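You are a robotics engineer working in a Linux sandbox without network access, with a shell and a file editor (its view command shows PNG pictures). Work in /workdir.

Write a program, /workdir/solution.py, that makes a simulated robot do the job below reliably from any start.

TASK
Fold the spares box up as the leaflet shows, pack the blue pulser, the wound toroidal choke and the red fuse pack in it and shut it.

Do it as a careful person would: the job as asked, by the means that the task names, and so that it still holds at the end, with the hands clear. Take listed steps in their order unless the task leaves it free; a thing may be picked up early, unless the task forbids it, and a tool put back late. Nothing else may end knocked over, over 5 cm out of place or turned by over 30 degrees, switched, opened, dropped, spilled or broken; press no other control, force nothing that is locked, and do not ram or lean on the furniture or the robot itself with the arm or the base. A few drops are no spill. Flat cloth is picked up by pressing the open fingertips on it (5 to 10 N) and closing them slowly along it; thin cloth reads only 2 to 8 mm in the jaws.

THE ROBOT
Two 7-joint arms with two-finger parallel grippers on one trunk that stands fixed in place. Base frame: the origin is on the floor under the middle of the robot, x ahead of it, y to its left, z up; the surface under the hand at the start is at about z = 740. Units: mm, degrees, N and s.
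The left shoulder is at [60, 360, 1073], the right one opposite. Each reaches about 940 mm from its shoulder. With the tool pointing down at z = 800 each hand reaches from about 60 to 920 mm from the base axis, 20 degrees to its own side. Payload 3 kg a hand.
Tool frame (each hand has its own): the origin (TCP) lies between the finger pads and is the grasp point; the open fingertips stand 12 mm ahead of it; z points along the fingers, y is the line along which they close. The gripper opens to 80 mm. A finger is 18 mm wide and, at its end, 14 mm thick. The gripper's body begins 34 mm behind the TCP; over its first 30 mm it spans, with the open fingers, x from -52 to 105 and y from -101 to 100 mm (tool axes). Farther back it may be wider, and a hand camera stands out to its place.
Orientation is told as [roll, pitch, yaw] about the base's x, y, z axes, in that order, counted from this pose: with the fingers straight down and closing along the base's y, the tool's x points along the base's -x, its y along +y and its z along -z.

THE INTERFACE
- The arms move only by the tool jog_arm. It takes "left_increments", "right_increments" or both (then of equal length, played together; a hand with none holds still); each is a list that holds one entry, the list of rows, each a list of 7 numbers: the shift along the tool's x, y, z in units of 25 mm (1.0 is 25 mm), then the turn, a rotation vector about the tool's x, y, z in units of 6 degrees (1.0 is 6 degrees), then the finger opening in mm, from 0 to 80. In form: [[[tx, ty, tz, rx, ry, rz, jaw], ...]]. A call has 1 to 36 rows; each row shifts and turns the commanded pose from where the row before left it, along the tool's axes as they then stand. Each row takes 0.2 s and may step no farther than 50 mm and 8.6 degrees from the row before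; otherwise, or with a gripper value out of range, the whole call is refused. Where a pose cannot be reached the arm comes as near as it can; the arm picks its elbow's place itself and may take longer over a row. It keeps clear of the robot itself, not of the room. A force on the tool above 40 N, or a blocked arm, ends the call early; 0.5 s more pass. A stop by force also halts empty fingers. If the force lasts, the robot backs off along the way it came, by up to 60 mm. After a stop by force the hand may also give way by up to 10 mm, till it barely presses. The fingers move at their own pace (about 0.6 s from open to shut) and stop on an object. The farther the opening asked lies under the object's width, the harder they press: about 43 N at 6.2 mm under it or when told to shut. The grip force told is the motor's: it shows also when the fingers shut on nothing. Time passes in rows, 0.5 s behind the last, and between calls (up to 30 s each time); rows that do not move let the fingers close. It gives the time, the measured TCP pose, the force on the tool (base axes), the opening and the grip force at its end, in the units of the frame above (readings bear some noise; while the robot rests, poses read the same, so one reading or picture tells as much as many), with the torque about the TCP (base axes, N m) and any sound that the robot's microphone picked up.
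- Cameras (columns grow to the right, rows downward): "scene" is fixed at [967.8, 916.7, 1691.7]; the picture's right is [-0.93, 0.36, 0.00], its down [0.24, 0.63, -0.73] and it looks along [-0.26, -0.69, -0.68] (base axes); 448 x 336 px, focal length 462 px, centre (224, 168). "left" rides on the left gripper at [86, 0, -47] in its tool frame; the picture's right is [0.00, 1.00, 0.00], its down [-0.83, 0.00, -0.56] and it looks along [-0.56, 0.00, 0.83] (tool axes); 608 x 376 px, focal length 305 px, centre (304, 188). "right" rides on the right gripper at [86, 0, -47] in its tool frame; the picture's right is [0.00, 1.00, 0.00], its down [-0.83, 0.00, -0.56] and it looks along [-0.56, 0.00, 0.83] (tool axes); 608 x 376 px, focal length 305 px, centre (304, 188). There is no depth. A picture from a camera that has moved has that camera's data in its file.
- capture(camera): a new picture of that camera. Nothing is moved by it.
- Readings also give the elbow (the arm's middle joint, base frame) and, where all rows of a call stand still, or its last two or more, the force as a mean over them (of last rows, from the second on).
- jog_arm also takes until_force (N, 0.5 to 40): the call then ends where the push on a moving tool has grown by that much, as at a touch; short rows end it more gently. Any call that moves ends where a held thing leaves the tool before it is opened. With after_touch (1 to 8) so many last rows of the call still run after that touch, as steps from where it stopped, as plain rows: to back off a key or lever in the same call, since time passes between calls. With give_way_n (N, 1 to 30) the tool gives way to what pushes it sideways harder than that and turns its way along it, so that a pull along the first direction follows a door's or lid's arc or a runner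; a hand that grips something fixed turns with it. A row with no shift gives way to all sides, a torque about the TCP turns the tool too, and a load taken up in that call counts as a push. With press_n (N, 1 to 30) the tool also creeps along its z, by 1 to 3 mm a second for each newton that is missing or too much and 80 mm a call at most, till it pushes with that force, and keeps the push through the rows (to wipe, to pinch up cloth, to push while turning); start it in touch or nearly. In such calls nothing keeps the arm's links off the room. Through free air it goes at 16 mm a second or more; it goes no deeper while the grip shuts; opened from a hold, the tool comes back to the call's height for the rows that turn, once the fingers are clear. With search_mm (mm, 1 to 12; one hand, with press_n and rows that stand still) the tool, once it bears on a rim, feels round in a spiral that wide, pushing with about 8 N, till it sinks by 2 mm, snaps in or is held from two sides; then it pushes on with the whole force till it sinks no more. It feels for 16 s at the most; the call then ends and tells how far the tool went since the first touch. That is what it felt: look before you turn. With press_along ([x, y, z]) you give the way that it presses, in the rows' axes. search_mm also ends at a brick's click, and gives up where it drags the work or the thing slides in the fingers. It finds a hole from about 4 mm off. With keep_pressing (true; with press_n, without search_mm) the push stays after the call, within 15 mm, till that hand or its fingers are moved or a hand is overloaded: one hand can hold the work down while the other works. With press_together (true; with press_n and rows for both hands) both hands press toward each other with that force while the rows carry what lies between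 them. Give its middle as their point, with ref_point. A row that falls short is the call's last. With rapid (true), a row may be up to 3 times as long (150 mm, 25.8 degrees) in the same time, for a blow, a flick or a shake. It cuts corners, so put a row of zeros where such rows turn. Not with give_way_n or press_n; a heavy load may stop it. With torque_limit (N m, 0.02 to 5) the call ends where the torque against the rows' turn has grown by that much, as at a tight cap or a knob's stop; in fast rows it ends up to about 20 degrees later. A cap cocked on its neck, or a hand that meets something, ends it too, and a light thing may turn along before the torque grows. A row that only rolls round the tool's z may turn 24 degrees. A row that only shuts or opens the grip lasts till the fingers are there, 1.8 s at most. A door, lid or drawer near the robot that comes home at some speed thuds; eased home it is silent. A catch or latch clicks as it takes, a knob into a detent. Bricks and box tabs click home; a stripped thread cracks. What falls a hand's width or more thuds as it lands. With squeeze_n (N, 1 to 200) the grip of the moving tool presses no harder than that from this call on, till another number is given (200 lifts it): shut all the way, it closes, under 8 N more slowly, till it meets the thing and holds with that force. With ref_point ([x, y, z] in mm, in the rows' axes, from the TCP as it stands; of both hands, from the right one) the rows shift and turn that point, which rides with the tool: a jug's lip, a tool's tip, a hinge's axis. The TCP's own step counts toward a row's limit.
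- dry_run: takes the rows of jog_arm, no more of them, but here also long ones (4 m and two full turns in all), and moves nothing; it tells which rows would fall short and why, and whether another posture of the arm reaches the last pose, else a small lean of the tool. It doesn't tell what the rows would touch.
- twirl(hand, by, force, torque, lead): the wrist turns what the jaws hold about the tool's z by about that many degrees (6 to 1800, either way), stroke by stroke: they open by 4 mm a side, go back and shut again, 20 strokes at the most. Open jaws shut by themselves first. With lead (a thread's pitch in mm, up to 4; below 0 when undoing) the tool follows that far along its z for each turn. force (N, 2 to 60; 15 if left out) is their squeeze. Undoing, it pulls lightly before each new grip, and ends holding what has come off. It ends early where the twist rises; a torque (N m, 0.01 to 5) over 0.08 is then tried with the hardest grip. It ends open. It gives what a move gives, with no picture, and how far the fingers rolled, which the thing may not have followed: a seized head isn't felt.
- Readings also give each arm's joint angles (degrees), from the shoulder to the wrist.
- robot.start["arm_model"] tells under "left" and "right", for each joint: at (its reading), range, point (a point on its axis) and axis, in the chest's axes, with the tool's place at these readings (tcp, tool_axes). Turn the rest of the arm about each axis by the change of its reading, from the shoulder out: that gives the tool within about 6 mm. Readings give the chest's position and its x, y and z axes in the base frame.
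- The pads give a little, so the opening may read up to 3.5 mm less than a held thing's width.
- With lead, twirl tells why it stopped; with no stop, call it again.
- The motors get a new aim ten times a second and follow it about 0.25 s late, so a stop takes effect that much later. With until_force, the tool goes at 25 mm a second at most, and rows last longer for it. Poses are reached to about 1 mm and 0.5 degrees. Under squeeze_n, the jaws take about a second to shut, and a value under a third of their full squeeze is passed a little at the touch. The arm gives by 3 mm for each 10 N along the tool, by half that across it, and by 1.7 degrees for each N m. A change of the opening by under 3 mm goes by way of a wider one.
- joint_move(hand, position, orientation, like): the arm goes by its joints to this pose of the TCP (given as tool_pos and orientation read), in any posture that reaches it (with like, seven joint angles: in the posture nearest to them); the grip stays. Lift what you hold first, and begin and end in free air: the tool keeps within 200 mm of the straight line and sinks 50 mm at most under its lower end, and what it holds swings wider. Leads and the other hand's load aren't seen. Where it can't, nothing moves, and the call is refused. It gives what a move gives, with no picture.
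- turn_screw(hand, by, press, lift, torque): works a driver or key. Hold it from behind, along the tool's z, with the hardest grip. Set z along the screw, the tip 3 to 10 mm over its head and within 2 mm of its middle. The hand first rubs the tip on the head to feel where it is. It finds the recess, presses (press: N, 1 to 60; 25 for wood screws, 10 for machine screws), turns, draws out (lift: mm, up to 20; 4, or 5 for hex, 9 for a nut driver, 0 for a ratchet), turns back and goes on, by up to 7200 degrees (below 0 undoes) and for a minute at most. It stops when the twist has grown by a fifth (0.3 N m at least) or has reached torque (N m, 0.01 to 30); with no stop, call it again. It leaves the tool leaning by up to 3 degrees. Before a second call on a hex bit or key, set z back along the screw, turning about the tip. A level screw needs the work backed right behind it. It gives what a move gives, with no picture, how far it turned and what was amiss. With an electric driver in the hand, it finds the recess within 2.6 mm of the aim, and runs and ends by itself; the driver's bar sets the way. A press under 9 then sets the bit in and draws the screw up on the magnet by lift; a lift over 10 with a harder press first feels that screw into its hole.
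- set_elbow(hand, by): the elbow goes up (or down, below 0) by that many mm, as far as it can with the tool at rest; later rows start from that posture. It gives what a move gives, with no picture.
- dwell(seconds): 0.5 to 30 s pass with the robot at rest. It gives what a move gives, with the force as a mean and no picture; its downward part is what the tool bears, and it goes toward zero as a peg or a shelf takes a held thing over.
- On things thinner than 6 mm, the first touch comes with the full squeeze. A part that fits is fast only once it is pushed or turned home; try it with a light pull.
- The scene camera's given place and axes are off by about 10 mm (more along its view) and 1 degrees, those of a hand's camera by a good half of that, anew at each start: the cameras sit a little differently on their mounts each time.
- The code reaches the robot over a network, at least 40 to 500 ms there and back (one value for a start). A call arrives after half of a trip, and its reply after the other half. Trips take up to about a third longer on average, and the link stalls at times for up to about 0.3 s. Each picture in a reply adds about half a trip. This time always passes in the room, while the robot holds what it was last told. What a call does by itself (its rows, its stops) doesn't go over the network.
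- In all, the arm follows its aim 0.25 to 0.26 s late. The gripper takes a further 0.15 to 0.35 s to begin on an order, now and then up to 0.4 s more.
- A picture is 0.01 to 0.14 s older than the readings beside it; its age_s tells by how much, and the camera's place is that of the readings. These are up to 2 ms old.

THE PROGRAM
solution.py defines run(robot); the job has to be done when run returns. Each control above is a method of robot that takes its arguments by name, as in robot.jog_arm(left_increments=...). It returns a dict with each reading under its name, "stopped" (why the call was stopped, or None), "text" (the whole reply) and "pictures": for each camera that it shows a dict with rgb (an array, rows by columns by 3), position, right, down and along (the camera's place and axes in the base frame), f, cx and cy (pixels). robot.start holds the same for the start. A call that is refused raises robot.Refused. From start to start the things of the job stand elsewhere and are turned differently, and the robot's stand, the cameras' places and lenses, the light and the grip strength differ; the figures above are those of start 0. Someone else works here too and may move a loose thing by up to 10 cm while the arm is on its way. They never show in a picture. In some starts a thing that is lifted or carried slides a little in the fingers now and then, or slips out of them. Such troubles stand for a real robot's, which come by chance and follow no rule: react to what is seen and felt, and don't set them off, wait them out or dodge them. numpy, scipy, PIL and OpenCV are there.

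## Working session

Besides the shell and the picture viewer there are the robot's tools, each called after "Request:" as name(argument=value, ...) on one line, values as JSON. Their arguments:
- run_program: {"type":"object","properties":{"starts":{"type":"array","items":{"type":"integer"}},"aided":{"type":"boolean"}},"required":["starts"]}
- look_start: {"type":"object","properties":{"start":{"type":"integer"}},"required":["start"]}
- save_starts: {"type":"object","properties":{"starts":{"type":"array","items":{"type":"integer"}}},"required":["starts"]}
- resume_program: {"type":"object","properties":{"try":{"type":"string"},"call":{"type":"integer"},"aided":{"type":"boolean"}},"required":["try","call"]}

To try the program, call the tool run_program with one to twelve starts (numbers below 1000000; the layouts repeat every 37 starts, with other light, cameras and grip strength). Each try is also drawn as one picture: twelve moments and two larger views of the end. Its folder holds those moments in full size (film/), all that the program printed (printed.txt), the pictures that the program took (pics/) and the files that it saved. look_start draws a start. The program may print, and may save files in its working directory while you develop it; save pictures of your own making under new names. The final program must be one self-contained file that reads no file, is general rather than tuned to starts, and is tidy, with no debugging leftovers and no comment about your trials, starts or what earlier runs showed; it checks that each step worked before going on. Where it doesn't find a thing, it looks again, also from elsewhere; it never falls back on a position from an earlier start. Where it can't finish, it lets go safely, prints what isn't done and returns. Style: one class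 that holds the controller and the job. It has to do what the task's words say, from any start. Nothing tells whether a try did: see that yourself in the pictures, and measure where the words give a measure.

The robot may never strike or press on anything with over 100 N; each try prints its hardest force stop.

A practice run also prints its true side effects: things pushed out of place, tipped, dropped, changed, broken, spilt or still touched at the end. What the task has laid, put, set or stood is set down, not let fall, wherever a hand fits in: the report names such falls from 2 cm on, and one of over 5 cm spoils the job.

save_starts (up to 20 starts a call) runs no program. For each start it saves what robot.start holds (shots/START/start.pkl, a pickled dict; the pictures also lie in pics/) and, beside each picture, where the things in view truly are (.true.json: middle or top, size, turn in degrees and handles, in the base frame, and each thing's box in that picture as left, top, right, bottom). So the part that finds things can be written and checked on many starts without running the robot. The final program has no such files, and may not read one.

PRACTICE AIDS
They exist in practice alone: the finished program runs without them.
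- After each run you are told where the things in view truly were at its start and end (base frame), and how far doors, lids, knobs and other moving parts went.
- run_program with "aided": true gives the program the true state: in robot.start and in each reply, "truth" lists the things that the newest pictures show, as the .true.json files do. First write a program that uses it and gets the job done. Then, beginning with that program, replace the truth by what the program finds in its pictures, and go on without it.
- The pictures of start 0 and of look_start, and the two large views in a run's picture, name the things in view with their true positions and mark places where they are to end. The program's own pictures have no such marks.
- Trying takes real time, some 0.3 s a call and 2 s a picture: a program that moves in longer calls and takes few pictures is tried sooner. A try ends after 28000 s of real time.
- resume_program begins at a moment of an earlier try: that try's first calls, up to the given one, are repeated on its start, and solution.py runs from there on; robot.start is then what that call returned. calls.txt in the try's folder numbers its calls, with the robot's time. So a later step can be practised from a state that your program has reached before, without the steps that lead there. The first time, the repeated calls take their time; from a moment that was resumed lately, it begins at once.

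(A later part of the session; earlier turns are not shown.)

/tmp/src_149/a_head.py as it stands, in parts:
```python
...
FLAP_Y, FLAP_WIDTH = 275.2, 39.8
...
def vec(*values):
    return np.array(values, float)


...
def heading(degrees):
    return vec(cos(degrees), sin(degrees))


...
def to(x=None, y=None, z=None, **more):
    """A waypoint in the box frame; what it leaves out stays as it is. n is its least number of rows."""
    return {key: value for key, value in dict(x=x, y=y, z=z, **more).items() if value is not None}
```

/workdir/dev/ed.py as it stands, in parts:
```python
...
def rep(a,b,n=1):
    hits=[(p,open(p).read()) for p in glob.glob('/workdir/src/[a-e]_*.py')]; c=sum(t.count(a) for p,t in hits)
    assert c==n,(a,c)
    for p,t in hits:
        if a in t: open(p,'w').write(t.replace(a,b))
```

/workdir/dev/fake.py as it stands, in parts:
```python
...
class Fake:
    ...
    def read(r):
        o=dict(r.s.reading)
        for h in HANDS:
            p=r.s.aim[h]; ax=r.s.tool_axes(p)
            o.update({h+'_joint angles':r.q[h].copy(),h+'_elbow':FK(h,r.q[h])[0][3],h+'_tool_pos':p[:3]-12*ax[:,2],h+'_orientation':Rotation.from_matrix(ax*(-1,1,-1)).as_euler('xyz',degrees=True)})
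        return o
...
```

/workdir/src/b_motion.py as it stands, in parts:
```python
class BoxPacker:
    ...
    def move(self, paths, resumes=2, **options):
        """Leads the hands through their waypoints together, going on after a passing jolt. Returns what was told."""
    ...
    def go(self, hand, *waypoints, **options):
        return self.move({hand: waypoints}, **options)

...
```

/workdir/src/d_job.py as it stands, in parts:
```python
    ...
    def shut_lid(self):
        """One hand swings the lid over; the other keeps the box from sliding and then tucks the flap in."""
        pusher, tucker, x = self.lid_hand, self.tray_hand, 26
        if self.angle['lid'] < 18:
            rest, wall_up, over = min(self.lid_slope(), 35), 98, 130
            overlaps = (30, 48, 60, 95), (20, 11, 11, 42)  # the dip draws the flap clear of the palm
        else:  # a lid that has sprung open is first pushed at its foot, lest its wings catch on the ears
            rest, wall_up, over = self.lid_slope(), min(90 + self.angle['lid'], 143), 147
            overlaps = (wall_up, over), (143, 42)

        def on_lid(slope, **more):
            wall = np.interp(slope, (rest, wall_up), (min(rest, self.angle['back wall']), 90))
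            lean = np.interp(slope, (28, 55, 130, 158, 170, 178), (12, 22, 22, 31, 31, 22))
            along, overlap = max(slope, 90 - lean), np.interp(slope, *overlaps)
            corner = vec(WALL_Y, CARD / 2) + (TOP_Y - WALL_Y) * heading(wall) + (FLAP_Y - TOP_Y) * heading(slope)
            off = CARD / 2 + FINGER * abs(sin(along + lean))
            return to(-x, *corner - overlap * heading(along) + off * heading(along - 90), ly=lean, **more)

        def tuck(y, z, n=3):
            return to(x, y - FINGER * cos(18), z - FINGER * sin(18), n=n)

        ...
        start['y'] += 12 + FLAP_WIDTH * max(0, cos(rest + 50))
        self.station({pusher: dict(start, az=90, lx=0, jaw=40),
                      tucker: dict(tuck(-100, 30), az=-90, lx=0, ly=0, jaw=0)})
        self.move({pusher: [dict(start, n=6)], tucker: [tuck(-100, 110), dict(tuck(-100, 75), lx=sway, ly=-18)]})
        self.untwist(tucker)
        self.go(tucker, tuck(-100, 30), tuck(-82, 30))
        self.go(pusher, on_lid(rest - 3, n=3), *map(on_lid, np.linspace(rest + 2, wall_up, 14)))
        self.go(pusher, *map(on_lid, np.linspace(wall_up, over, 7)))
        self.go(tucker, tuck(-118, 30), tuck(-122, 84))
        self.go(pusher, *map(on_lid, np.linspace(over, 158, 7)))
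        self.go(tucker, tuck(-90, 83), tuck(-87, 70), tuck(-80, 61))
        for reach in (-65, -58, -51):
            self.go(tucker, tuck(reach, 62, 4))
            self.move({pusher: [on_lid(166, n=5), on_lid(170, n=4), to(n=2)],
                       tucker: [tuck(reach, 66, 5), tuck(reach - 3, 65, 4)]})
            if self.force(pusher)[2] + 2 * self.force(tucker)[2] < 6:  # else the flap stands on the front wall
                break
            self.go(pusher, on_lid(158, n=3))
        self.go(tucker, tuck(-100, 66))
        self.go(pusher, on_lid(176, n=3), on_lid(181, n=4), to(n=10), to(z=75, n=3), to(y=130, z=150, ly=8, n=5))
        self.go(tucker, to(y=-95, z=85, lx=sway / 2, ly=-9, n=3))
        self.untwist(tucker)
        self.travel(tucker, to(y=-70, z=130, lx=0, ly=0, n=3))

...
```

```bash
cd /workdir && python3 - <<'E'
exec(open('/workdir/dev/ed.py').read())
rep("""            overlaps = (30, 48, 60, 95), (20, 11, 11, 42)  # the dip draws the flap clear of the palm
""","""            overlaps = (30, 48, 60, 95), (20, 11, 11, 42)  # the dip draws the flap clear of the palm
            stroke = [(-118, 70), (-97, 70), (-80, 69)]
""")
rep("""            overlaps = (wall_up, over), (143, 42)
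""","""            overlaps = (wall_up, over), (143, 42)
            edge = vec(-58, 105) + FLAP_WIDTH * heading(158 + min(self.angle['flap'], 60))
            stroke = [(-122, edge[1] - 9), edge + (8, -10), (edge + (-69, 47)) / 2, (-78, 66)]
""")
rep("""        self.go(tucker, tuck(-118, 30), tuck(-122, 84))
""","""        self.go(tucker, tuck(-118, 30), tuck(*stroke[0]))
""")
rep("""        self.go(tucker, tuck(-90, 83), tuck(-87, 70), tuck(-80, 61))
        for reach in (-65, -58, -51):
            self.go(tucker, tuck(reach, 62, 4))
            self.move({pusher: [on_lid(166, n=5), on_lid(170, n=4), to(n=2)],
                       tucker: [tuck(reach, 66, 5), tuck(reach - 3, 65, 4)]})
""","""        self.go(tucker, *(tuck(*point) for point in stroke[1:]))
        for reach in (-62, -56):
            self.go(tucker, tuck(reach, stroke[-1][1]))
            self.move({pusher: [on_lid(166, n=5), on_lid(170, n=4), to(n=2)],
                       tucker: [tuck(reach, 66, 5), tuck(reach - 7, 65, 4)]})
""")
E
sed -n 524,575p src/d_job.py; dev/mk 'take_up(s); print(s.angle); s.shut_lid()' Logged 149_start461 296; ls runs | tail -8; dev/TK '145_*'
```

```text
    def shut_lid(self):
        """One hand swings the lid over; the other keeps the box from sliding and then tucks the flap in."""
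        pusher, tucker, x = self.lid_hand, self.tray_hand, 26
        if self.angle['lid'] < 18:
            rest, wall_up, over = min(self.lid_slope(), 35), 98, 130
            overlaps = (30, 48, 60, 95), (20, 11, 11, 42)  # the dip draws the flap clear of the palm
            stroke = [(-118, 70), (-97, 70), (-80, 69)]
        else:  # a lid that has sprung open is first pushed at its foot, lest its wings catch on the ears
            rest, wall_up, over = self.lid_slope(), min(90 + self.angle['lid'], 143), 147
            overlaps = (wall_up, over), (143, 42)
            edge = vec(-58, 105) + FLAP_WIDTH * heading(158 + min(self.angle['flap'], 60))
            stroke = [(-122, edge[1] - 9), edge + (8, -10), (edge + (-69, 47)) / 2, (-78, 66)]

        def on_lid(slope, **more):
            wall = np.interp(slope, (rest, wall_up), (min(rest, self.angle['back wall']), 90))
            lean = np.interp(slope, (28, 55, 130, 158, 170, 178), (12, 22, 22, 31, 31, 22))
            along, overlap = max(slope, 90 - lean), np.interp(slope, *overlaps)
            corner = vec(WALL_Y, CARD / 2) + (TOP_Y - WALL_Y) * heading(wall) + (FLAP_Y - TOP_Y) * heading(slope)
            off = CARD / 2 + FINGER * abs(sin(along + lean))
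            return to(-x, *corner - overlap * heading(along) + off * heading(along - 90), ly=lean, **more)

        def tuck(y, z, n=3):
            return to(x, y - FINGER * cos(18), z - FINGER * sin(18), n=n)

        start, to_shoulder = on_lid(rest - 3), unit(((SHOULDER[tucker] - self.origin) @ self.box_axes)[:2] - (x, -100))
        sway = 22 * to_shoulder[0] * max(0, -to_shoulder[1])  # leaning straight toward the shoulder keeps the elbow in
        start['y'] += 12 + FLAP_WIDTH * max(0, cos(rest + 50))
        self.station({pusher: dict(start, az=90, lx=0, jaw=40),
                      tucker: dict(tuck(-100, 30), az=-90, lx=0, ly=0, jaw=0)})
        self.move({pusher: [dict(start, n=6)], tucker: [tuck(-100, 110), dict(tuck(-100, 75), lx=sway, ly=-18)]})
        self.untwist(tucker)
        self.go(tucker, tuck(-100, 30), tuck(-82, 30))
        self.go(pusher, on_lid(rest - 3, n=3), *map(on_lid, np.linspace(rest + 2, wall_up, 14)))
        self.go(pusher, *map(on_lid, np.linspace(wall_up, over, 7)))
        self.go(tucker, tuck(-118, 30), tuck(*stroke[0]))
        self.go(pusher, *map(on_lid, np.linspace(over, 158, 7)))
        self.go(tucker, *(tuck(*point) for point in stroke[1:]))
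        for reach in (-62, -56):
            self.go(tucker, tuck(reach, stroke[-1][1]))
            self.move({pusher: [on_lid(166, n=5), on_lid(170, n=4), to(n=2)],
                       tucker: [tuck(reach, 66, 5), tuck(reach - 7, 65, 4)]})
            if self.force(pusher)[2] + 2 * self.force(tucker)[2] < 6:  # else the flap stands on the front wall
                break
            self.go(pusher, on_lid(158, n=3))
        self.go(tucker, tuck(-100, 66))
        self.go(pusher, on_lid(176, n=3), on_lid(181, n=4), to(n=10), to(z=75, n=3), to(y=130, z=150, ly=8, n=5))
        self.go(tucker, to(y=-95, z=85, lx=sway / 2, ly=-9, n=3))
        self.untwist(tucker)
        self.travel(tucker, to(y=-70, z=130, lx=0, ly=0, n=3))

    def lid_slope(self):
        return self.angle['back wall'] + self.angle['lid']
149_start465
149_start466
149_start467
150_start461
151_start461
152_start461
153_start461
154_start461
145399 | s154 f66 up18 y-85 1 | s152 f98 up16 y-65 -4 | s163 f115 up-12 y-57 3/-2 | s166 f103 up-19 y-66 4/-2 | s167 f97 up-26 y-70 0
145397 | s155 f66 up18 y-85 2 | s152 f111 up13 y-57 -4 | s162 f123 up-8 y-51 5/-2 | s166 f116 up-18 y-56 5/-2 | s168 f96 up-25 y-70 0
145395 | s157 f66 up9 y-87 1 | s155 f108 up7 y-60 -6 | s164 f122 up-14 y-53 6/-3 | s169 f113 up-25 y-59 6/-2 | s170 f97 up-31 y-69 -1
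145396 | s156 f66 up12 y-86 1 | s153 f106 up11 y-60 -5 | s163 f122 up-11 y-52 6/-3 | s168 f109 up-22 y-61 5/-3 | s169 f96 up-30 y-70 1
145371 | s156 f67 up13 y-86 1 | s153 f107 up12 y-60 -6 | s164 f122 up-12 y-53 7/-3 | s168 f114 up-22 y-57 6/-3 | s170 f96 up-31 y-69 0
145388 | s155 f66 up17 y-86 1 | s153 f109 up12 y-59 -4 | s163 f123 up-10 y-52 7/-3 | s168 f118 up-22 y-55 6/-3 | s169 f96 up-27 y-70 0
145392 | s157 f67 up10 y-87 1 | s154 f111 up7 y-58 -4 | s164 f122 up-13 y-52 7/-4 | s168 f113 up-24 y-58 6/-2 | s170 f96 up-33 y-69 1
145403 | s157 f66 up10 y-87 1 | s156 f114 up4 y-56 -5 | s165 f122 up-14 y-53 7/-4 | s170 f112 up-29 y-59 7/-4 | s170 f95 up-32 y-69 0
145440 | s156 f67 up17 y-85 1 | s152 f108 up16 y-58 -6 | s162 f123 up-8 y-51 7/-4 | s166 f120 up-17 y-54 7/-4 | s168 f97 up-28 y-70 0
145389 | s155 f66 up16 y-85 1 | s150 f106 up17 y-58 -9 | s162 f124 up-8 y-51 8/-3 | s167 f118 up-19 y-54 7/-2 | s168 f97 up-28 y-70 1
145402 | s156 f66 up15 y-86 2 | s155 f116 up6 y-55 -3 | s161 f117 up-4 y-54 13/-6 | s160 f108 up-4 y-57 -1 | s159 f111 up-5 y-55 -1 | s167 f120 up-19 y-51 2/-1 | s172 f91 up-29 y-69 0/0 | s172 f91 up-34 y-69 1
145405 | s155 f67 up17 y-85 3 | s153 f118 up11 y-53 -5 | s160 f125 up-0 y-50 12/-5 | s157 f116 up3 y-51 0 | s156 f124 up4 y-45 -2 | s160 f125 up-1 y-47 15/-8 | s159 f113 up-2 y-54 1 | s159 f120 up-2 y-49 -1 | s163 f122 up-6 y-49 1
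```

Request:
resume_program(try="149_start461", call=296, aided=true)

```text
start 461: the program ran to its end; ended at 666 s after 20 calls; force stops 0; side effects: none; picture: runs/155_start461/film.png
truly, at the start (base frame, mm): spares box middle [503.0, 60.0, 741.0], turned -24.0 degrees; blue pulser middle [933.0, 292.0, 750.0], turned -18.0 degrees; spares box inside top [503.0, 62.0, 743.0], turned -24.0 degrees; wound toroidal choke middle [752.0, 45.0, 750.0], turned -107.0 degrees; red fuse pack middle [605.0, -214.0, 750.0], turned 125.0 degrees; spares box left lid wing middle [499.0, 286.0, 741.0], turned to 0.0 degrees (shut 90.0, open 0.0); spares box right front ear middle [556.0, -79.0, 741.0], turned to -0.0 degrees (shut 90.0, open 0.0); spares box inner wall middle [438.0, -83.0, 741.0], turned to -0.0 degrees (shut 90.0, open 0.0); spares box wall top middle [449.0, -59.0, 741.0], turned to -0.0 degrees (shut 90.0, open 0.0); spares box left back ear middle [449.0, 197.0, 741.0], turned to 0.0 degrees (shut 90.0, open 0.0); spares box front wall middle [460.0, -34.0, 741.0], turned to -0.0 degrees (shut 90.0, open 0.0); spares box lid middle [585.0, 244.0, 741.0], turned to -0.0 degrees (shut 90.0, open 0.0); spares box lid flap middle [623.0, 329.0, 741.0], turned to 0.0 degrees (shut 90.0, open 0.0); spares box back wall middle [545.0, 155.0, 741.0], turned to -0.0 degrees (shut 90.0, open 0.0); spares box right side middle [599.0, 17.0, 741.0], turned to 0.0 degrees (shut 90.0, open 0.0); spares box left side middle [406.0, 104.0, 741.0], turned to 0.0 degrees (shut 90.0, open 0.0)
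truly, at the end (base frame, mm): spares box wall top middle [464.0, -59.0, 790.0], turned to 82.8 degrees (shut 90.0, open 0.0); spares box lid flap middle [467.0, -52.0, 768.0], turned to 86.2 degrees (shut 90.0, open 0.0); spares box inner wall middle [465.0, -56.0, 767.0], turned to 96.3 degrees (shut 90.0, open 0.0); spares box front wall middle [462.0, -62.0, 766.0], turned to 89.4 degrees (shut 90.0, open 0.0); spares box lid middle [499.0, 16.0, 788.0], turned to 93.4 degrees (shut 90.0, open 0.0); spares box right lid wing middle [565.0, -18.0, 770.0], turned to 97.7 degrees (shut 90.0, open 0.0); spares box right side middle [570.0, -25.0, 766.0], turned to 89.8 degrees (shut 90.0, open 0.0); spares box back wall middle [529.0, 82.0, 766.0], turned to 87.5 degrees (shut 90.0, open 0.0); spares box left lid wing middle [430.0, 45.0, 770.0], turned to 97.4 degrees (shut 90.0, open 0.0); spares box left side middle [422.0, 44.0, 766.0], turned to 89.4 degrees (shut 90.0, open 0.0); leaflet middle [910.0, -70.0, 873.0], turned -129.0 degrees
truly, parts that move: spares box left lid wing turns from 90 (shut) to 0 (open) degrees: 0 at the start, 0 to 97.7 on the way, 97.4 at the end; spares box right front ear turns from 90 (shut) to 0 (open) degrees: -0 at the start, -0 to -0 on the way, -0 at the end; spares box inner wall turns from 90 (shut) to 0 (open) degrees: -0 at the start, -0 to 96.3 on the way, 96.3 at the end; spares box wall top turns from 90 (shut) to 0 (open) degrees: -0 at the start, -0 to 83 on the way, 82.8 at the end; spares box left back ear turns from 90 (shut) to 0 (open) degrees: 0 at the start, 0 to 89.5 on the way, 89.5 at the end; spares box front wall turns from 90 (shut) to 0 (open) degrees: -0 at the start, -0 to 89.5 on the way, 89.4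 at the end; spares box lid turns from 90 (shut) to 0 (open) degrees: -0 at the start, -0 to 93.4 on the way, 93.4 at the end; spares box lid flap turns from 90 (shut) to 0 (open) degrees: 0 at the start, 0 to 92.6 on the way, 86.2 at the end
```

```bash
cd /workdir && head -c 700 runs/155_start461/printed.txt; echo; cut -c1-230 runs/155_start461/log.txt; dev/TK '155_*'
```

```text
#302 fit q0.77 err[-1.3  0.4 -0.5] 
#302 part pack True [-1.7  1.2 -1.7]  least0.86
{'FW': 91, 'WT': 80, 'IW': 98, 'BW': 49, 'LID': 54, 'FL': 31, 'LS': 90, 'RS': 91, 'LF': 88, 'RF': 88, 'LB': 87, 'RB': 88, 'LW': 99, 'RW': 97}
{'floor': np.float64(0.0), 'front wall': np.float64(90.88035054611245), 'wall top': np.float64(79.80039681365882), 'inner wall': np.float64(98.39962884843234), 'back wall': np.float64(49.41720699365185), 'lid': np.float64(53.77697
#303 station t636 A[-25.  130.4 200.5] F[0 0 1] w40 B[  25.9 -108.   200.9] F[0 0 0] w0 | box=[1 0]0t0 RS=90 LB=88 RB=88 FW=89 WT=83 IW=96 BW=50 LID=51 LW=98 RW=98 FL=31
#304 shut_lid t638 A[-27.9 130.6  46.9] F[0 0 0] w40 B[  27.1 -109.    71.7] F[1 0 0] w0 | LS=89 el=2
#305 shut_lid t640 B[ 25.9 -89.5  27.6] F[0 1 1] w0 | 
#306 shut_lid t644 A[-26.6  77.2  56.1] F[1 1 0] w40 | box=[0 0]0t0 BW=87 LID=59
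#307 shut_lid t646 A[-26.4  -6.7 111.1] F[-1  1  1] w40 | box=[ 0 -1]0t0 FL=27
#308 shut_lid t648 B[  26.6 -130.6   86.5] F[0 0 0] w0 | box=[ 0 -2]0t0 BW=83 LID=64 FL=31
#309 shut_lid t650 A[-25.8 -18.5  92.9] F[-1  0  1] w40 | BW=85 LID=73
#310 shut_lid t652 B[ 26.2 -87.2  63.4] F[-1 -1 -1] w0 | box=[0 0]1t0 FL=69
#311 shut_lid t654 B[ 26.3 -72.   59.8] F[ 2 -4 -6] w0 | FL=93
#312 shut_lid t656 A[-26.5 -25.   73.3] F[ 1 -1  2] w40 B[ 26.3 -76.6  62.7] F[0 0 1] w0 | box=[0 1]1t0 LID=84
#313 shut_lid t658 B[  25.4 -107.5   63.1] F[ 0  1 -1] w0 | 
#314 shut_lid t663 A[-24.8 129.5 150.7] F[0 0 0] w40 | LB=90 BW=88 LID=93 FL=86 el=0
#315 shut_lid t664 B[ 25.8 -94.7  84.6] F[ 0  0 -1] w0 | 
#316 travel t666 B[ 25.9 -68.7 130. ] F[ 0  0 -1] w0 | 
155461 | s158 f31 up7 y-94 1 | s158 f69 up9 y-81 -1 | s156 f93 up10 y-66 -6 | s170 f92 up-28 y-69 2/1
```

```bash
cd /workdir && dev/mk 'take_up(s); s.shut()' Logged 149_start461 269; for r in 145_start405 145_start402; do grep -n "station" runs/$r/log.txt | tail -3 | cut -c1-100; done
```

```text
142:#142 station t388 A[-43.5 198.5 128.3] F[0 0 0] w60 B[111.5 199.8 130.7] F[-1  0 -1] w0 | box=[2
156:#156 station t430 A[-43.4 282.6 130. ] F[ 0  0 -1] w60 B[ 81.1 -51.8 128.7] F[0 0 0] w40 | box=[
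244:#244 station t594 A[-25.  280.2 198.2] F[-1  0  0] w40 B[  23.9 -109.4  198.2] F[0 0 0] w0 | box
160:#164 station t394 A[-48.4 220.6 129.1] F[ 0  0 -1] w60 B[116.4 201.2 129.9] F[-1  0 -1] w0 | box
172:#176 station t432 A[-44.7 283.2 129.8] F[ 0  0 -1] w60 B[ 80.  -51.8 129.4] F[0 0 0] w40 | box=[
277:#281 station t596 A[-24.8 281.9 201.3] F[ 0 -1  0] w40 B[  27.3 -109.5  200.1] F[-1  0  0] w0 | 
```

Request:
resume_program(try="149_start461", call=269, aided=true)

```text
start 461: the program ran to its end; ended at 621 s after 27 calls; force stops 0; side effects: none; picture: runs/156_start461/film.png
truly, at the start (base frame, mm): spares box middle [503.0, 60.0, 741.0], turned -24.0 degrees; blue pulser middle [933.0, 292.0, 750.0], turned -18.0 degrees; spares box inside top [503.0, 62.0, 743.0], turned -24.0 degrees; wound toroidal choke middle [752.0, 45.0, 750.0], turned -107.0 degrees; red fuse pack middle [605.0, -214.0, 750.0], turned 125.0 degrees; spares box left lid wing middle [499.0, 286.0, 741.0], turned to 0.0 degrees (shut 90.0, open 0.0); spares box right front ear middle [556.0, -79.0, 741.0], turned to -0.0 degrees (shut 90.0, open 0.0); spares box inner wall middle [438.0, -83.0, 741.0], turned to -0.0 degrees (shut 90.0, open 0.0); spares box wall top middle [449.0, -59.0, 741.0], turned to -0.0 degrees (shut 90.0, open 0.0); spares box left back ear middle [449.0, 197.0, 741.0], turned to 0.0 degrees (shut 90.0, open 0.0); spares box front wall middle [460.0, -34.0, 741.0], turned to -0.0 degrees (shut 90.0, open 0.0); spares box lid middle [585.0, 244.0, 741.0], turned to -0.0 degrees (shut 90.0, open 0.0); spares box lid flap middle [623.0, 329.0, 741.0], turned to 0.0 degrees (shut 90.0, open 0.0); spares box back wall middle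 [545.0, 155.0, 741.0], turned to -0.0 degrees (shut 90.0, open 0.0); spares box right side middle [599.0, 17.0, 741.0], turned to 0.0 degrees (shut 90.0, open 0.0); spares box left side middle [406.0, 104.0, 741.0], turned to 0.0 degrees (shut 90.0, open 0.0)
truly, at the end (base frame, mm): spares box wall top middle [446.0, -83.0, 790.0], turned to 83.1 degrees (shut 90.0, open 0.0); spares box lid middle [483.0, -10.0, 790.0], turned to 90.6 degrees (shut 90.0, open 0.0); spares box lid flap middle [450.0, -76.0, 770.0], turned to 89.4 degrees (shut 90.0, open 0.0); spares box inner wall middle [448.0, -80.0, 767.0], turned to 96.0 degrees (shut 90.0, open 0.0); spares box front wall middle [445.0, -86.0, 766.0], turned to 89.4 degrees (shut 90.0, open 0.0); spares box right lid wing middle [548.0, -46.0, 772.0], turned to 98.4 degrees (shut 90.0, open 0.0); spares box back wall middle [516.0, 56.0, 766.0], turned to 89.2 degrees (shut 90.0, open 0.0); spares box right side middle [553.0, -52.0, 766.0], turned to 89.8 degrees (shut 90.0, open 0.0); spares box left lid wing middle [415.0, 21.0, 772.0], turned to 98.3 degrees (shut 90.0, open 0.0); spares box left side middle [407.0, 22.0, 766.0], turned to 89.1 degrees (shut 90.0, open 0.0); leaflet middle [910.0, -70.0, 873.0], turned -129.0 degrees
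truly, parts that move: spares box left lid wing turns from 90 (shut) to 0 (open) degrees: 0 at the start, 0 to 98.4 on the way, 98.3 at the end; spares box right front ear turns from 90 (shut) to 0 (open) degrees: -0 at the start, -0 to -0 on the way, -0 at the end; spares box inner wall turns from 90 (shut) to 0 (open) degrees: -0 at the start, -0 to 96 on the way, 96 at the end; spares box wall top turns from 90 (shut) to 0 (open) degrees: -0 at the start, -0 to 83.1 on the way, 83.1 at the end; spares box left back ear turns from 90 (shut) to 0 (open) degrees: 0 at the start, 0 to 90.1 on the way, 89.5 at the end; spares box front wall turns from 90 (shut) to 0 (open) degrees: -0 at the start, -0 to 89.4 on the way, 89.4 at the end; spares box lid turns from 90 (shut) to 0 (open) degrees: -0 at the start, -0.2 to 90.6 on the way, 90.6 at the end; spares box lid flap turns from 90 (shut) to 0 (open) degrees: 0 at the start, 0 to 118.8 on the way, 89.4 at the end
```

```bash
cd /workdir && cut -c1-200 runs/156_start461/log.txt; dev/TK '156_*'
```

```text
#275 fit q0.79 err[-1.6  0.5 -0.6] 
#275 part pulser True [-2.4  1.8  0.3]  least0.86
#275 part choke True [-0.1  1.4  5. ]  least0.86
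#275 part pack True [-1.5  0.7 -1.6]  least0.86
{'FW': 90, 'WT': 85, 'IW': 93, 'BW': 28, 'LID': 0, 'FL': 0, 'LS': 90, 'RS': 90, 'LF': 89, 'RF': 89, 'LB': 89, 'RB': 89, 'LW': 99, 'RW': 0}
#276 joint_move right [ 43.  10.   1. 124.   0.  46.  72.]
#277 station t587 A[-25.1 283.6 228. ] F[0 0 0] w40 B[  25.8 -108.6  199.8] F[0 0 0] w0 | box=[2 0]1t0 LS=89 RS=90 LF=90 LB=89 RB=88 FW=89 WT=83 IW=96 BW=28 LW=98 RW=98 FL=66 el=-2
#278 station t588 A[-25.4 282.  202.8] F[-1 -1  1] w40 B[  25.7 -108.5  199.8] F[0 0 0] w0 | 
#279 joint_move left [   1.   11.    7.  122.   13.   52. -119.]
#280 shut_lid t592 A[-25.4 281.6  67.1] F[0 0 0] w40 B[  26.3 -110.2   73. ] F[0 1 0] w0 | el=1
#281 shut_lid t594 B[ 26.6 -90.6  27.1] F[0 1 0] w0 | 
#282 shut_lid t598 A[-25.2  73.3 158.1] F[0 1 0] w40 | box=[ 1 -1]1t0 BW=89 LID=8
#283 shut_lid t600 A[-25.7  14.2 135.5] F[0 2 1] w40 | box=[ 0 -2]2t1 LID=38
#284 shut_lid t602 B[  25.9 -127.    66.9] F[0 0 0] w0 | box=[ 0 -6]2t0
#285 shut_lid t604 A[-24.7 -18.9  94.1] F[ 0 -1  2] w40 | box=[ -1 -10]2t0 LID=64 el=4
#286 shut_lid t606 B[ 25.5 -89.1  64.8] F[ 0 -3 -3] w0 | FL=82
#287 shut_lid t607 B[ 25.9 -70.9  65.1] F[ 1 -2 -4] w0 | box=[  1 -10]2t0 LID=62 FL=114
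#288 shut_lid t610 A[-24.9 -23.6  76.1] F[3 2 6] w40 B[ 25.8 -78.3  61.6] F[ 0 -2 -2] w0 | box=[  0 -10]2t0 LID=77 FL=119
#289 shut_lid t611 B[  25.  -107.2   63.5] F[-1  0  0] w0 | FL=97
#290 shut_lid t617 A[-25.  129.  152.4] F[0 1 0] w40 | LID=91 FL=89 el=1
#291 shut_lid t618 B[ 25.8 -94.1  85. ] F[-1  0  0] w0 | 
#292 travel t619 B[ 25.9 -70.4 130.9] F[-1  0 -1] w0 | 
#293 rise t620 A[-24.6 130.2 202.8] F[1 0 0] w40 B[ 26.9 -69.3 199.4] F[0 0 0] w0 | RB=90
#296 fit // q0.72 err[-1.9 -0.4 -0.2] RW0/98
156461 | s154 f66 up19 y-85 2 | s153 f82 up16 y-76 -3 | s152 f114 up11 y-55 -4 | s167 f119 up-21 y-55 6/-2 | s168 f97 up-28 y-70 0
```

```bash
cd /workdir && dev/mk 's.shut()' Logged 145_start405 243
```

```text
(no output)
```

Request:
resume_program(try="145_start405", call=243, aided=true)

```text
start 405: the program ran to its end; ended at 631 s after 20 calls; force stops 0; side effects: none; picture: runs/157_start405/film.png
truly, at the start (base frame, mm): spares box middle [564.0, -86.0, 741.0], turned 68.0 degrees; blue pulser middle [800.0, -240.0, 750.0], turned -124.0 degrees; spares box inside top [562.0, -85.0, 743.0], turned 68.0 degrees; wound toroidal choke middle [384.0, -225.0, 750.0], turned -16.0 degrees; red fuse pack middle [494.0, -259.0, 750.0], turned 123.0 degrees; leaflet middle [556.0, -417.0, 873.0], turned -176.0 degrees; spares box right back ear middle [509.0, 51.0, 741.0], turned to 0.0 degrees (shut 90.0, open 0.0); spares box back wall middle [468.0, -47.0, 741.0], turned to -0.0 degrees (shut 90.0, open 0.0); spares box right lid wing middle [411.0, 80.0, 741.0], turned to 0.0 degrees (shut 90.0, open 0.0); spares box lid middle [378.0, -9.0, 741.0], turned to 0.0 degrees (shut 90.0, open 0.0); spares box right side middle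 [604.0, 12.0, 741.0], turned to 0.0 degrees (shut 90.0, open 0.0); spares box left back ear middle [429.0, -144.0, 741.0], turned to 0.0 degrees (shut 90.0, open 0.0); spares box left lid wing middle [338.0, -96.0, 741.0], turned to 0.0 degrees (shut 90.0, open 0.0); spares box lid flap middle [291.0, 26.0, 741.0], turned to -0.0 degrees (shut 90.0, open 0.0); spares box left side middle [523.0, -184.0, 741.0], turned to -0.0 degrees (shut 90.0, open 0.0); spares box right front ear middle [701.0, -28.0, 741.0], turned to -0.0 degrees (shut 90.0, open 0.0)
truly, at the end (base frame, mm): spares box wall top middle [713.0, -145.0, 790.0], turned to 85.6 degrees (shut 90.0, open 0.0); spares box lid middle [638.0, -112.0, 786.0], turned to 94.2 degrees (shut 90.0, open 0.0); spares box inner wall middle [710.0, -144.0, 766.0], turned to 93.5 degrees (shut 90.0, open 0.0); spares box front wall middle [716.0, -146.0, 766.0], turned to 89.4 degrees (shut 90.0, open 0.0); spares box lid flap middle [706.0, -142.0, 763.0], turned to 85.7 degrees (shut 90.0, open 0.0); spares box back wall middle [570.0, -83.0, 766.0], turned to 88.4 degrees (shut 90.0, open 0.0); spares box left lid wing middle [610.0, -181.0, 768.0], turned to 98.8 degrees (shut 90.0, open 0.0); spares box left side middle [611.0, -189.0, 766.0], turned to 89.8 degrees (shut 90.0, open 0.0); spares box right lid wing middle [669.0, -45.0, 768.0], turned to 99.1 degrees (shut 90.0, open 0.0); spares box right side middle [676.0, -40.0, 766.0], turned to 89.6 degrees (shut 90.0, open 0.0); leaflet middle [556.0, -417.0, 873.0], turned -176.0 degrees; small toroid middle [972.0, -5.0, 757.0], turned 180.0 degrees; strike ring middle [1040.0, -170.0, 755.0], turned 180.0 degrees; ring rest middle [1040.0, -170.0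, 745.0], turned 180.0 degrees
truly, parts that move: spares box right back ear turns from 90 (shut) to 0 (open) degrees: 0 at the start, -30.4 to 93.5 on the way, 89.5 at the end; spares box back wall turns from 90 (shut) to 0 (open) degrees: -0 at the start, -1.2 to 90.5 on the way, 88.4 at the end; spares box right lid wing turns from 90 (shut) to 0 (open) degrees: 0 at the start, 0 to 172 on the way, 99.1 at the end; spares box lid turns from 90 (shut) to 0 (open) degrees: 0 at the start, -0.5 to 94.2 on the way, 94.2 at the end; spares box right side turns from 90 (shut) to 0 (open) degrees: 0 at the start, 0 to 147.6 on the way, 89.6 at the end; spares box left back ear turns from 90 (shut) to 0 (open) degrees: 0 at the start, -55.5 to 95.2 on the way, 89.5 at the end; spares box left lid wing turns from 90 (shut) to 0 (open) degrees: 0 at the start, 0 to 172 on the way, 98.8 at the end; spares box lid flap turns from 90 (shut) to 0 (open) degrees: -0 at the start, -0.1 to 118.4 on the way, 85.7 at the end
```

```bash
cd /workdir && cut -c1-200 runs/157_start405/log.txt; dev/TK '157_*'; dev/mk 's.shut()' Logged 145_start402 280
```

```text
#244 station t593 A[-25.2 280.7 197.8] F[-1  0  0] w40 B[  24.  -109.5  198.7] F[-1  0  0] w0 | box=[1 1]-0t0 LS=89 RS=90 LF=90 RF=90 LB=87 RB=89 FW=89 WT=86 IW=94 BW=29 LW=99 RW=99 FL=67 er=4
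#245 joint_move left [ 42.  -6.   6. 149. -10.  26.  34.]
#246 joint_move right [  16.   32.   -0.   91.    0.   57. -142.]
#247 shut_lid t599 A[-25.6 281.7  64.6] F[-1  1  0] w40 B[  25.3 -109.3   70.7] F[ 0 -1 -1] w0 | er=1
#248 shut_lid t600 B[ 25.1 -90.7  25.4] F[0 0 0] w0 | 
#249 shut_lid t605 A[-24.5  72.9 153.3] F[ 0  1 -1] w40 | box=[ 1 -1]-0t0 BW=90 LID=8
#250 shut_lid t607 A[-24.2  15.  133.4] F[0 1 0] w40 | box=[ 0 -2]-1t1 LID=39
#251 shut_lid t609 B[  25.2 -126.4   65.8] F[0 1 0] w0 | box=[ 0 -3]-1t0 LB=90
#252 shut_lid t611 A[-24.  -19.   90.8] F[0 1 2] w40 | box=[ 0 -7]-1t0 LID=66
#253 shut_lid t613 B[ 26.  -89.3  63. ] F[ 1 -2 -2] w0 | box=[ 1 -8]-1t0 FL=83
#254 shut_lid t614 B[ 26.  -71.5  62.9] F[ 0 -2 -4] w0 | box=[ 1 -9]-1t0 LID=64 FL=114
#255 shut_lid t617 A[-22.2 -25.3  75.1] F[-1  3  7] w40 B[ 26.  -78.1  58.1] F[-1 -3 -3] w0 | box=[ 1 -9]-2t0 LID=77 FL=118
#256 shut_lid t619 B[  26.  -107.7   61.1] F[-1  0  0] w0 | LID=80 FL=96
#257 shut_lid t625 A[-25.6 130.3 146.7] F[0 0 0] w40 | BW=88 LID=94 FL=86
#258 shut_lid t626 B[ 25.3 -94.9  82.8] F[0 0 0] w0 | 
#259 travel t628 B[ 24.6 -70.4 126.9] F[ 0 -1  1] w0 | 
#260 rise t629 A[-24.2 130.7 199. ] F[0 1 0] w40 B[ 24.7 -68.6 197.9] F[0 0 0] w0 | 
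#263 fit // q0.72 err[1.3 1.  0.5] LID86/94 RW114/99
157405 | s157 f67 up12 y-86 2 | s155 f83 up12 y-77 -2 | s154 f114 up9 y-56 -4 | s168 f118 up-19 y-55 7/-3 | s171 f96 up-32 y-70 0
```

Request:
resume_program(try="145_start402", call=280, aided=true)

```text
start 402: the program ran to its end; ended at 628 s after 19 calls; force stops 5, the hardest at 40 N; side effects: none; picture: runs/158_start402/film.png
truly, at the start (base frame, mm): spares box middle [547.0, 2.0, 741.0], turned -16.0 degrees; blue pulser middle [688.0, -129.0, 750.0], turned -130.0 degrees; spares box inside top [547.0, 4.0, 743.0], turned -16.0 degrees; wound toroidal choke middle [795.0, 117.0, 750.0], turned -22.0 degrees; red fuse pack middle [556.0, -258.0, 750.0], turned 1.0 degrees; spares box left back ear middle [474.0, 131.0, 741.0], turned to 0.0 degrees (shut 90.0, open 0.0); spares box left lid wing middle [512.0, 225.0, 741.0], turned to 0.0 degrees (shut 90.0, open 0.0); spares box back wall middle [576.0, 102.0, 741.0], turned to -0.0 degrees (shut 90.0, open 0.0); spares box lid middle [603.0, 196.0, 741.0], turned to -0.0 degrees (shut 90.0, open 0.0); spares box inner wall middle [503.0, -149.0, 741.0], turned to 0.0 degrees (shut 90.0, open 0.0); spares box wall top middle [510.0, -123.0, 741.0], turned to -0.0 degrees (shut 90.0, open 0.0); spares box left side middle [445.0, 32.0, 741.0], turned to 0.0 degrees (shut 90.0, open 0.0); spares box front wall middle [518.0, -97.0, 741.0], turned to -0.0 degrees (shut 90.0, open 0.0); spares box lid flap middle [629.0, 285.0, 741.0], turned to 0.0 degrees (shut 90.0, open 0.0); spares box right lid wing middle [696.0, 172.0, 741.0], turned to 0.0 degrees (shut 90.0, open 0.0); spares box right back ear middle [677.0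, 71.0, 741.0], turned to 0.0 degrees (shut 90.0, open 0.0)
truly, at the end (base frame, mm): spares box wall top middle [514.0, -149.0, 790.0], turned to 86.4 degrees (shut 90.0, open 0.0); spares box lid middle [539.0, -70.0, 788.0], turned to 94.0 degrees (shut 90.0, open 0.0); spares box lid flap middle [517.0, -141.0, 766.0], turned to 85.7 degrees (shut 90.0, open 0.0); spares box inner wall middle [516.0, -145.0, 766.0], turned to 92.7 degrees (shut 90.0, open 0.0); spares box front wall middle [513.0, -152.0, 766.0], turned to 89.4 degrees (shut 90.0, open 0.0); spares box back wall middle [560.0, 0.0, 766.0], turned to 87.5 degrees (shut 90.0, open 0.0); spares box right lid wing middle [609.0, -94.0, 769.0], turned to 98.2 degrees (shut 90.0, open 0.0); spares box right side middle [615.0, -100.0, 766.0], turned to 89.8 degrees (shut 90.0, open 0.0); spares box left lid wing middle [467.0, -50.0, 769.0], turned to 98.6 degrees (shut 90.0, open 0.0); spares box left side middle [458.0, -53.0, 766.0], turned to 89.5 degrees (shut 90.0, open 0.0); leaflet middle [855.0, -193.0, 873.0], turned -135.0 degrees
truly, parts that move: spares box left back ear turns from 90 (shut) to 0 (open) degrees: 0 at the start, -41.2 to 94.3 on the way, 89.5 at the end; spares box left lid wing turns from 90 (shut) to 0 (open) degrees: 0 at the start, -0.1 to 172 on the way, 98.6 at the end; spares box back wall turns from 90 (shut) to 0 (open) degrees: -0 at the start, -1.1 to 89.9 on the way, 87.5 at the end; spares box lid turns from 90 (shut) to 0 (open) degrees: -0 at the start, -0.4 to 94 on the way, 94 at the end; spares box inner wall turns from 90 (shut) to 0 (open) degrees: 0 at the start, 0 to 134.6 on the way, 92.7 at the end; spares box wall top turns from 90 (shut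) to 0 (open) degrees: -0 at the start, -0 to 89.7 on the way, 86.4 at the end; spares box left side turns from 90 (shut) to 0 (open) degrees: 0 at the start, 0 to 150.1 on the way, 89.5 at the end; spares box front wall turns from 90 (shut) to 0 (open) degrees: -0 at the start, -0.2 to 90.6 on the way, 89.4 at the end
```

```bash
cd /workdir && cut -c1-200 runs/158_start402/log.txt; dev/TK '158_*'
```

```text
#281 station t595 A[-25.1 283.2 201.3] F[0 0 0] w40 B[  26.8 -109.4  200.4] F[-1 -1  0] w0 | box=[-1  1]-0t0 LS=89 RS=90 LF=90 RF=90 LB=88 RB=88 FW=89 WT=86 IW=93 BW=28 LW=99 RW=98 FL=66
#282 shut_lid t597 A[-26.8 282.7  63.1] F[0 0 0] w40 B[  27.1 -107.6   70.7] F[-1  1  1] w0 | 
#283 joint_move right [ -7.  22.  26. 148.   7.  -7. -62.]
#284 shut_lid t601 B[ 27.9 -89.7  24.3] F[ 1 -1  0] w0 | er=3
#285 shut_lid t605 A[-25.9  74.  155.7] F[0 1 0] w40 | box=[-1  0]1t0 BW=90 LID=8 el=2
#286 shut_lid t607 A[-26.5  15.8 132.9] F[0 2 1] w40 | box=[-2  0]1t0 LID=40
#287 shut_lid t609 B[  27.6 -126.2   65. ] F[ 0  0 -1] w0 | box=[-2 -1]1t0 LB=90
#288 shut_lid t611 A[-25.5 -17.8  91.1] F[-1  0  1] w40 | box=[-1 -6]1t0 LID=66 el=4
#289 shut_lid t613 B[ 27.5 -88.1  62.4] F[ 2 -3 -3] w0 | FL=82
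#290 shut_lid t614 B[ 28.5 -69.6  62.2] F[-1 -2 -3] w0 | LID=64 FL=114
#291 shut_lid t617 A[-25.5 -23.6  73.4] F[0 4 4] w40 B[ 28.4 -76.5  60.2] F[ 1 -3 -2] w0 | box=[-1 -6]2t0 LID=78 FL=118
#292 shut_lid t618 B[  29.  -105.7   61.4] F[ 0  0 -1] w0 | LID=80 FL=96
#293 shut_lid t624 A[-26.7 130.4 149.2] F[ 0 -1  0] w40 | BW=88 LID=94 FL=86 el=1
#294 shut_lid t625 B[ 27.1 -93.4  83.4] F[0 0 0] w0 | er=1
#295 travel t626 B[ 26.6 -69.  127.3] F[0 0 0] w0 | 
#296 rise t627 A[-27.8 131.6 199.2] F[0 0 0] w40 B[ 28.2 -69.7 198.3] F[-1  0  1] w0 | 
#299 fit q0.74 err[ 0.4 -0.6 -0.3] 
158402 | s156 f66 up15 y-86 1 | s155 f82 up14 y-77 -3 | s154 f114 up9 y-56 -3 | s168 f118 up-23 y-55 4/-2 | s169 f96 up-28 y-69 -1
```

```bash
cd /workdir && dev/final && awk 'length>120' solution.py; cp solution.py /tmp/final_159.py; rm -rf /tmp/src_159; cp -r src /tmp/src_159; wc -l solution.py
```

```text
1407 solution.py
```

Request:
run_program(starts=[468,469,470,471,472,473,474,475,476,477,478,479])

```text
start 468: the program ran to its end; ended at 636 s after 290 calls; force stops 1, the hardest at 40 N; side effects: none; picture: runs/159_start468/film.png
truly, at the start (base frame, mm): spares box middle [611.0, 152.0, 741.0], turned -62.0 degrees; blue pulser middle [796.0, 35.0, 750.0], turned 28.0 degrees; spares box inside top [613.0, 153.0, 743.0], turned -62.0 degrees; wound toroidal choke middle [757.0, -169.0, 750.0], turned 102.0 degrees; red fuse pack middle [742.0, -64.0, 750.0], turned 167.0 degrees; spares box left side middle [561.0, 245.0, 741.0], turned to -0.0 degrees (shut 90.0, open 0.0); spares box left front ear middle [469.0, 195.0, 741.0], turned to -0.0 degrees (shut 90.0, open 0.0); spares box left back ear middle [652.0, 293.0, 741.0], turned to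 0.0 degrees (shut 90.0, open 0.0); spares box right front ear middle [569.0, 9.0, 741.0], turned to -0.0 degrees (shut 90.0, open 0.0); spares box front wall middle [520.0, 103.0, 741.0], turned to -0.0 degrees (shut 90.0, open 0.0); spares box wall top middle [496.0, 90.0, 741.0], turned to -0.0 degrees (shut 90.0, open 0.0); spares box back wall middle [702.0, 201.0, 741.0], turned to -0.0 degrees (shut 90.0, open 0.0); spares box inner wall middle [472.0, 77.0, 741.0], turned to 0.0 degrees (shut 90.0, open 0.0); spares box left lid wing middle [746.0, 332.0, 741.0], turned to 0.0 degrees (shut 90.0, open 0.0); spares box right side middle [661.0, 59.0, 741.0], turned to 0.0 degrees (shut 90.0, open 0.0); spares box lid middle [789.0, 247.0, 741.0], turned to 0.0 degrees (shut 90.0, open 0.0)
truly, at the end (base frame, mm): spares box wall top middle [421.0, 36.0, 790.0], turned to 85.7 degrees (shut 90.0, open 0.0); spares box lid middle [493.0, 78.0, 791.0], turned to 91.3 degrees (shut 90.0, open 0.0); spares box lid flap middle [428.0, 40.0, 774.0], turned to 88.1 degrees (shut 90.0, open 0.0); spares box inner wall middle [424.0, 38.0, 766.0], turned to 93.5 degrees (shut 90.0, open 0.0); spares box front wall middle [418.0, 34.0, 766.0], turned to 89.4 degrees (shut 90.0, open 0.0); spares box right lid wing middle [527.0, 12.0, 773.0], turned to 98.7 degrees (shut 90.0, open 0.0); spares box back wall middle [556.0, 115.0, 766.0], turned to 87.3 degrees (shut 90.0, open 0.0); spares box right side middle [528.0, 4.0, 766.0], turned to 89.5 degrees (shut 90.0, open 0.0); spares box left lid wing middle [452.0, 140.0, 773.0], turned to 98.7 degrees (shut 90.0, open 0.0); spares box left side middle [445.0, 145.0, 766.0], turned to 89.2 degrees (shut 90.0, open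 0.0)
truly, parts that move: spares box left side turns from 90 (shut) to 0 (open) degrees: -0 at the start, -0 to 149.3 on the way, 89.2 at the end; spares box left front ear turns from 90 (shut) to 0 (open) degrees: -0 at the start, -37.9 to 90.5 on the way, 89.6 at the end; spares box left back ear turns from 90 (shut) to 0 (open) degrees: 0 at the start, -37.9 to 98.8 on the way, 89.4 at the end; spares box right front ear turns from 90 (shut) to 0 (open) degrees: -0 at the start, -48.7 to 92.5 on the way, 89.6 at the end; spares box front wall turns from 90 (shut) to 0 (open) degrees: -0 at the start, -0.1 to 90.7 on the way, 89.4 at the end; spares box wall top turns from 90 (shut) to 0 (open) degrees: -0 at the start, -0 to 89.5 on the way, 85.7 at the end; spares box back wall turns from 90 (shut) to 0 (open) degrees: -0 at the start, -1.3 to 90.5 on the way, 87.3 at the end; spares box inner wall turns from 90 (shut) to 0 (open) degrees: 0 at the start, 0 to 133.4 on the way, 93.5 at the end
packing the red fuse pack: stopped in row 12 (right hand): the held thing left the tool

start 469: the program ran to its end; ended at 527 s after 225 calls; force stops 1, the hardest at 40 N; side effects: none; picture: runs/159_start469/film.png
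truly, at the start (base frame, mm): spares box middle [541.0, -37.0, 741.0], turned -80.0 degrees; blue pulser middle [769.0, -202.0, 750.0], turned -125.0 degrees; spares box inside top [542.0, -37.0, 743.0], turned -80.0 degrees; wound toroidal choke middle [679.0, -194.0, 750.0], turned -137.0 degrees; red fuse pack middle [263.0, -281.0, 750.0], turned -46.0 degrees; leaflet middle [531.0, -386.0, 873.0], turned 176.0 degrees; spares box left side middle [523.0, 67.0, 741.0], turned to 0.0 degrees (shut 90.0, open 0.0); spares box left back ear middle [624.0, 84.0, 741.0], turned to 0.0 degrees (shut 90.0, open 0.0); spares box back wall middle [643.0, -20.0, 741.0], turned to -0.0 degrees (shut 90.0, open 0.0); spares box left front ear middle [420.0, 50.0, 741.0], turned to -0.0 degrees (shut 90.0, open 0.0); spares box front wall middle [439.0, -54.0, 741.0], turned to -0.0 degrees (shut 90.0, open 0.0); spares box wall top middle [412.0, -59.0, 741.0], turned to -0.0 degrees (shut 90.0, open 0.0); spares box right side middle [558.0, -141.0, 741.0], turned to 0.0 degrees (shut 90.0, open 0.0); spares box right back ear middle [659.0, -124.0, 741.0], turned to 0.0 degrees (shut 90.0, open 0.0); spares box inner wall middle [385.0, -63.0, 741.0], turned to 0.0 degrees (shut 90.0, open 0.0); spares box left lid wing middle [726.0, 91.0, 741.0], turned to 0.0 degrees (shut 90.0, open 0.0)
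truly, at the end (base frame, mm): spares box middle [446.0, -67.0, 741.0], turned -79.0 degrees; blue pulser middle [769.0, -202.0, 750.0], turned -125.0 degrees; spares box inside top [448.0, -67.0, 743.0], turned -79.0 degrees; wound toroidal choke middle [697.0, -261.0, 750.0], turned -125.0 degrees; red fuse pack middle [263.0, -281.0, 750.0], turned -46.0 degrees; spares box wall top middle [371.0, -82.0, 790.0], turned to 82.2 degrees (shut 90.0, open 0.0); spares box inner wall middle [375.0, -81.0, 767.0], turned to 96.8 degrees (shut 90.0, open 0.0); spares box front wall middle [368.0, -82.0, 766.0], turned to 89.4 degrees (shut 90.0, open 0.0); spares box left side middle [430.0, 13.0, 766.0], turned to 89.1 degrees (shut 90.0, open 0.0); spares box right side middle [462.0, -147.0, 766.0], turned to 89.1 degrees (shut 90.0, open 0.0); spares box left back ear middle [511.0, 2.0, 766.0], turned to 87.3 degrees (shut 90.0, open 0.0); spares box right back ear middle [532.0, -106.0, 766.0], turned to 88.3 degrees (shut 90.0, open 0.0); spares box back wall middle [547.0, -47.0, 741.0], turned to -0.0 degrees (shut 90.0, open 0.0); spares box lid middle [644.0, -28.0, 741.0], turned to -0.0 degrees (shut 90.0, open 0.0); spares box left lid wing middle [632.0, 45.0, 760.0], turned to 98.7 degrees (shut 90.0, open 0.0); spares box right lid wing middle [661.0, -100.0, 760.0], turned to 98.7 degrees (shut 90.0, open 0.0)
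truly, parts that move: spares box left side turns from 90 (shut) to 0 (open) degrees: 0 at the start, 0 to 152.3 on the way, 89.1 at the end; spares box left back ear turns from 90 (shut) to 0 (open) degrees: 0 at the start, -49.2 to 95.6 on the way, 87.3 at the end; spares box back wall turns from 90 (shut) to 0 (open) degrees: -0 at the start, -0.3 to 0.1 on the way, -0 at the end; spares box left front ear turns from 90 (shut) to 0 (open) degrees: -0 at the start, -49.2 to 90.2 on the way, 89.6 at the end; spares box front wall turns from 90 (shut) to 0 (open) degrees: -0 at the start, -0.2 to 90.6 on the way, 89.4 at the end; spares box wall top turns from 90 (shut) to 0 (open) degrees: -0 at the start, -0 to 88.5 on the way, 82.2 at the end; spares box right side turns from 90 (shut) to 0 (open) degrees: 0 at the start, 0 to 153.4 on the way, 89.1 at the end; spares box right back ear turns from 90 (shut) to 0 (open) degrees: 0 at the start, -53.1 to 96.1 on the way, 88.3 at the end
Stopped, since the red fuse pack was not found. Not done: packing the parts, shutting the box.

start 470: the program ran to its end; ended at 633 s after 287 calls; force stops 1, the hardest at 40 N; side effects: none; picture: runs/159_start470/film.png
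truly, at the start (base frame, mm): spares box middle [500.0, 29.0, 741.0], turned -80.0 degrees; blue pulser middle [779.0, -253.0, 750.0], turned 70.0 degrees; spares box inside top [501.0, 29.0, 743.0], turned -80.0 degrees; wound toroidal choke middle [560.0, -166.0, 750.0], turned 163.0 degrees; red fuse pack middle [380.0, -193.0, 750.0], turned -108.0 degrees; leaflet middle [480.0, -372.0, 873.0], turned -172.0 degrees; spares box left side middle [481.0, 133.0, 741.0], turned to 0.0 degrees (shut 90.0, open 0.0); spares box front wall middle [398.0, 11.0, 741.0], turned to -0.0 degrees (shut 90.0, open 0.0); spares box left front ear middle [378.0, 114.0, 741.0], turned to -0.0 degrees (shut 90.0, open 0.0); spares box back wall middle [601.0, 47.0, 741.0], turned to -0.0 degrees (shut 90.0, open 0.0); spares box wall top middle [371.0, 6.0, 741.0], turned to -0.0 degrees (shut 90.0, open 0.0); spares box right side middle [518.0, -75.0, 741.0], turned to 0.0 degrees (shut 90.0, open 0.0); spares box left back ear middle [582.0, 150.0, 741.0], turned to 0.0 degrees (shut 90.0, open 0.0); spares box inner wall middle [344.0, 1.0, 741.0], turned to 0.0 degrees (shut 90.0, open 0.0); spares box right front ear middle [414.0, -94.0, 741.0], turned to -0.0 degrees (shut 90.0, open 0.0); spares box right back ear middle [619.0, -57.0, 741.0], turned to 0.0 degrees (shut 90.0, open 0.0)
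truly, at the end (base frame, mm): spares box wall top middle [369.0, -12.0, 790.0], turned to 83.6 degrees (shut 90.0, open 0.0); spares box lid middle [448.0, 9.0, 788.0], turned to 93.1 degrees (shut 90.0, open 0.0); spares box inner wall middle [372.0, -11.0, 767.0], turned to 95.5 degrees (shut 90.0, open 0.0); spares box lid flap middle [376.0, -10.0, 766.0], turned to 86.9 degrees (shut 90.0, open 0.0); spares box front wall middle [366.0, -13.0, 766.0], turned to 89.4 degrees (shut 90.0, open 0.0); spares box back wall middle [519.0, 27.0, 766.0], turned to 88.5 degrees (shut 90.0, open 0.0); spares box right lid wing middle [465.0, -64.0, 769.0], turned to 98.7 degrees (shut 90.0, open 0.0); spares box right side middle [463.0, -72.0, 766.0], turned to 90.4 degrees (shut 90.0, open 0.0); spares box left lid wing middle [427.0, 80.0, 769.0], turned to 98.7 degrees (shut 90.0, open 0.0); spares box left side middle [421.0, 86.0, 766.0], turned to 89.4 degrees (shut 90.0, open 0.0); leaflet middle [480.0, -372.0, 873.0], turned -172.0 degrees; small toroid middle [922.0, 45.0, 757.0], turned 180.0 degrees
truly, parts that move: spares box left side turns from 90 (shut) to 0 (open) degrees: 0 at the start, 0 to 153 on the way, 89.4 at the end; spares box front wall turns from 90 (shut) to 0 (open) degrees: -0 at the start, -0.1 to 90.7 on the way, 89.4 at the end; spares box left front ear turns from 90 (shut) to 0 (open) degrees: -0 at the start, -51.9 to 93.2 on the way, 89.6 at the end; spares box back wall turns from 90 (shut) to 0 (open) degrees: -0 at the start, -0.5 to 90.5 on the way, 88.5 at the end; spares box wall top turns from 90 (shut) to 0 (open) degrees: -0 at the start, -0 to 89.8 on the way, 83.6 at the end; spares box right side turns from 90 (shut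) to 0 (open) degrees: 0 at the start, 0 to 156.2 on the way, 90.4 at the end; spares box left back ear turns from 90 (shut) to 0 (open) degrees: 0 at the start, -51.9 to 95.6 on the way, 89.5 at the end; spares box inner wall turns from 90 (shut) to 0 (open) degrees: 0 at the start, 0 to 134 on the way, 95.5 at the end

start 471: the program ran to its end; ended at 716 s after 286 calls; force stops 0; side effects: none; picture: runs/159_start471/film.png
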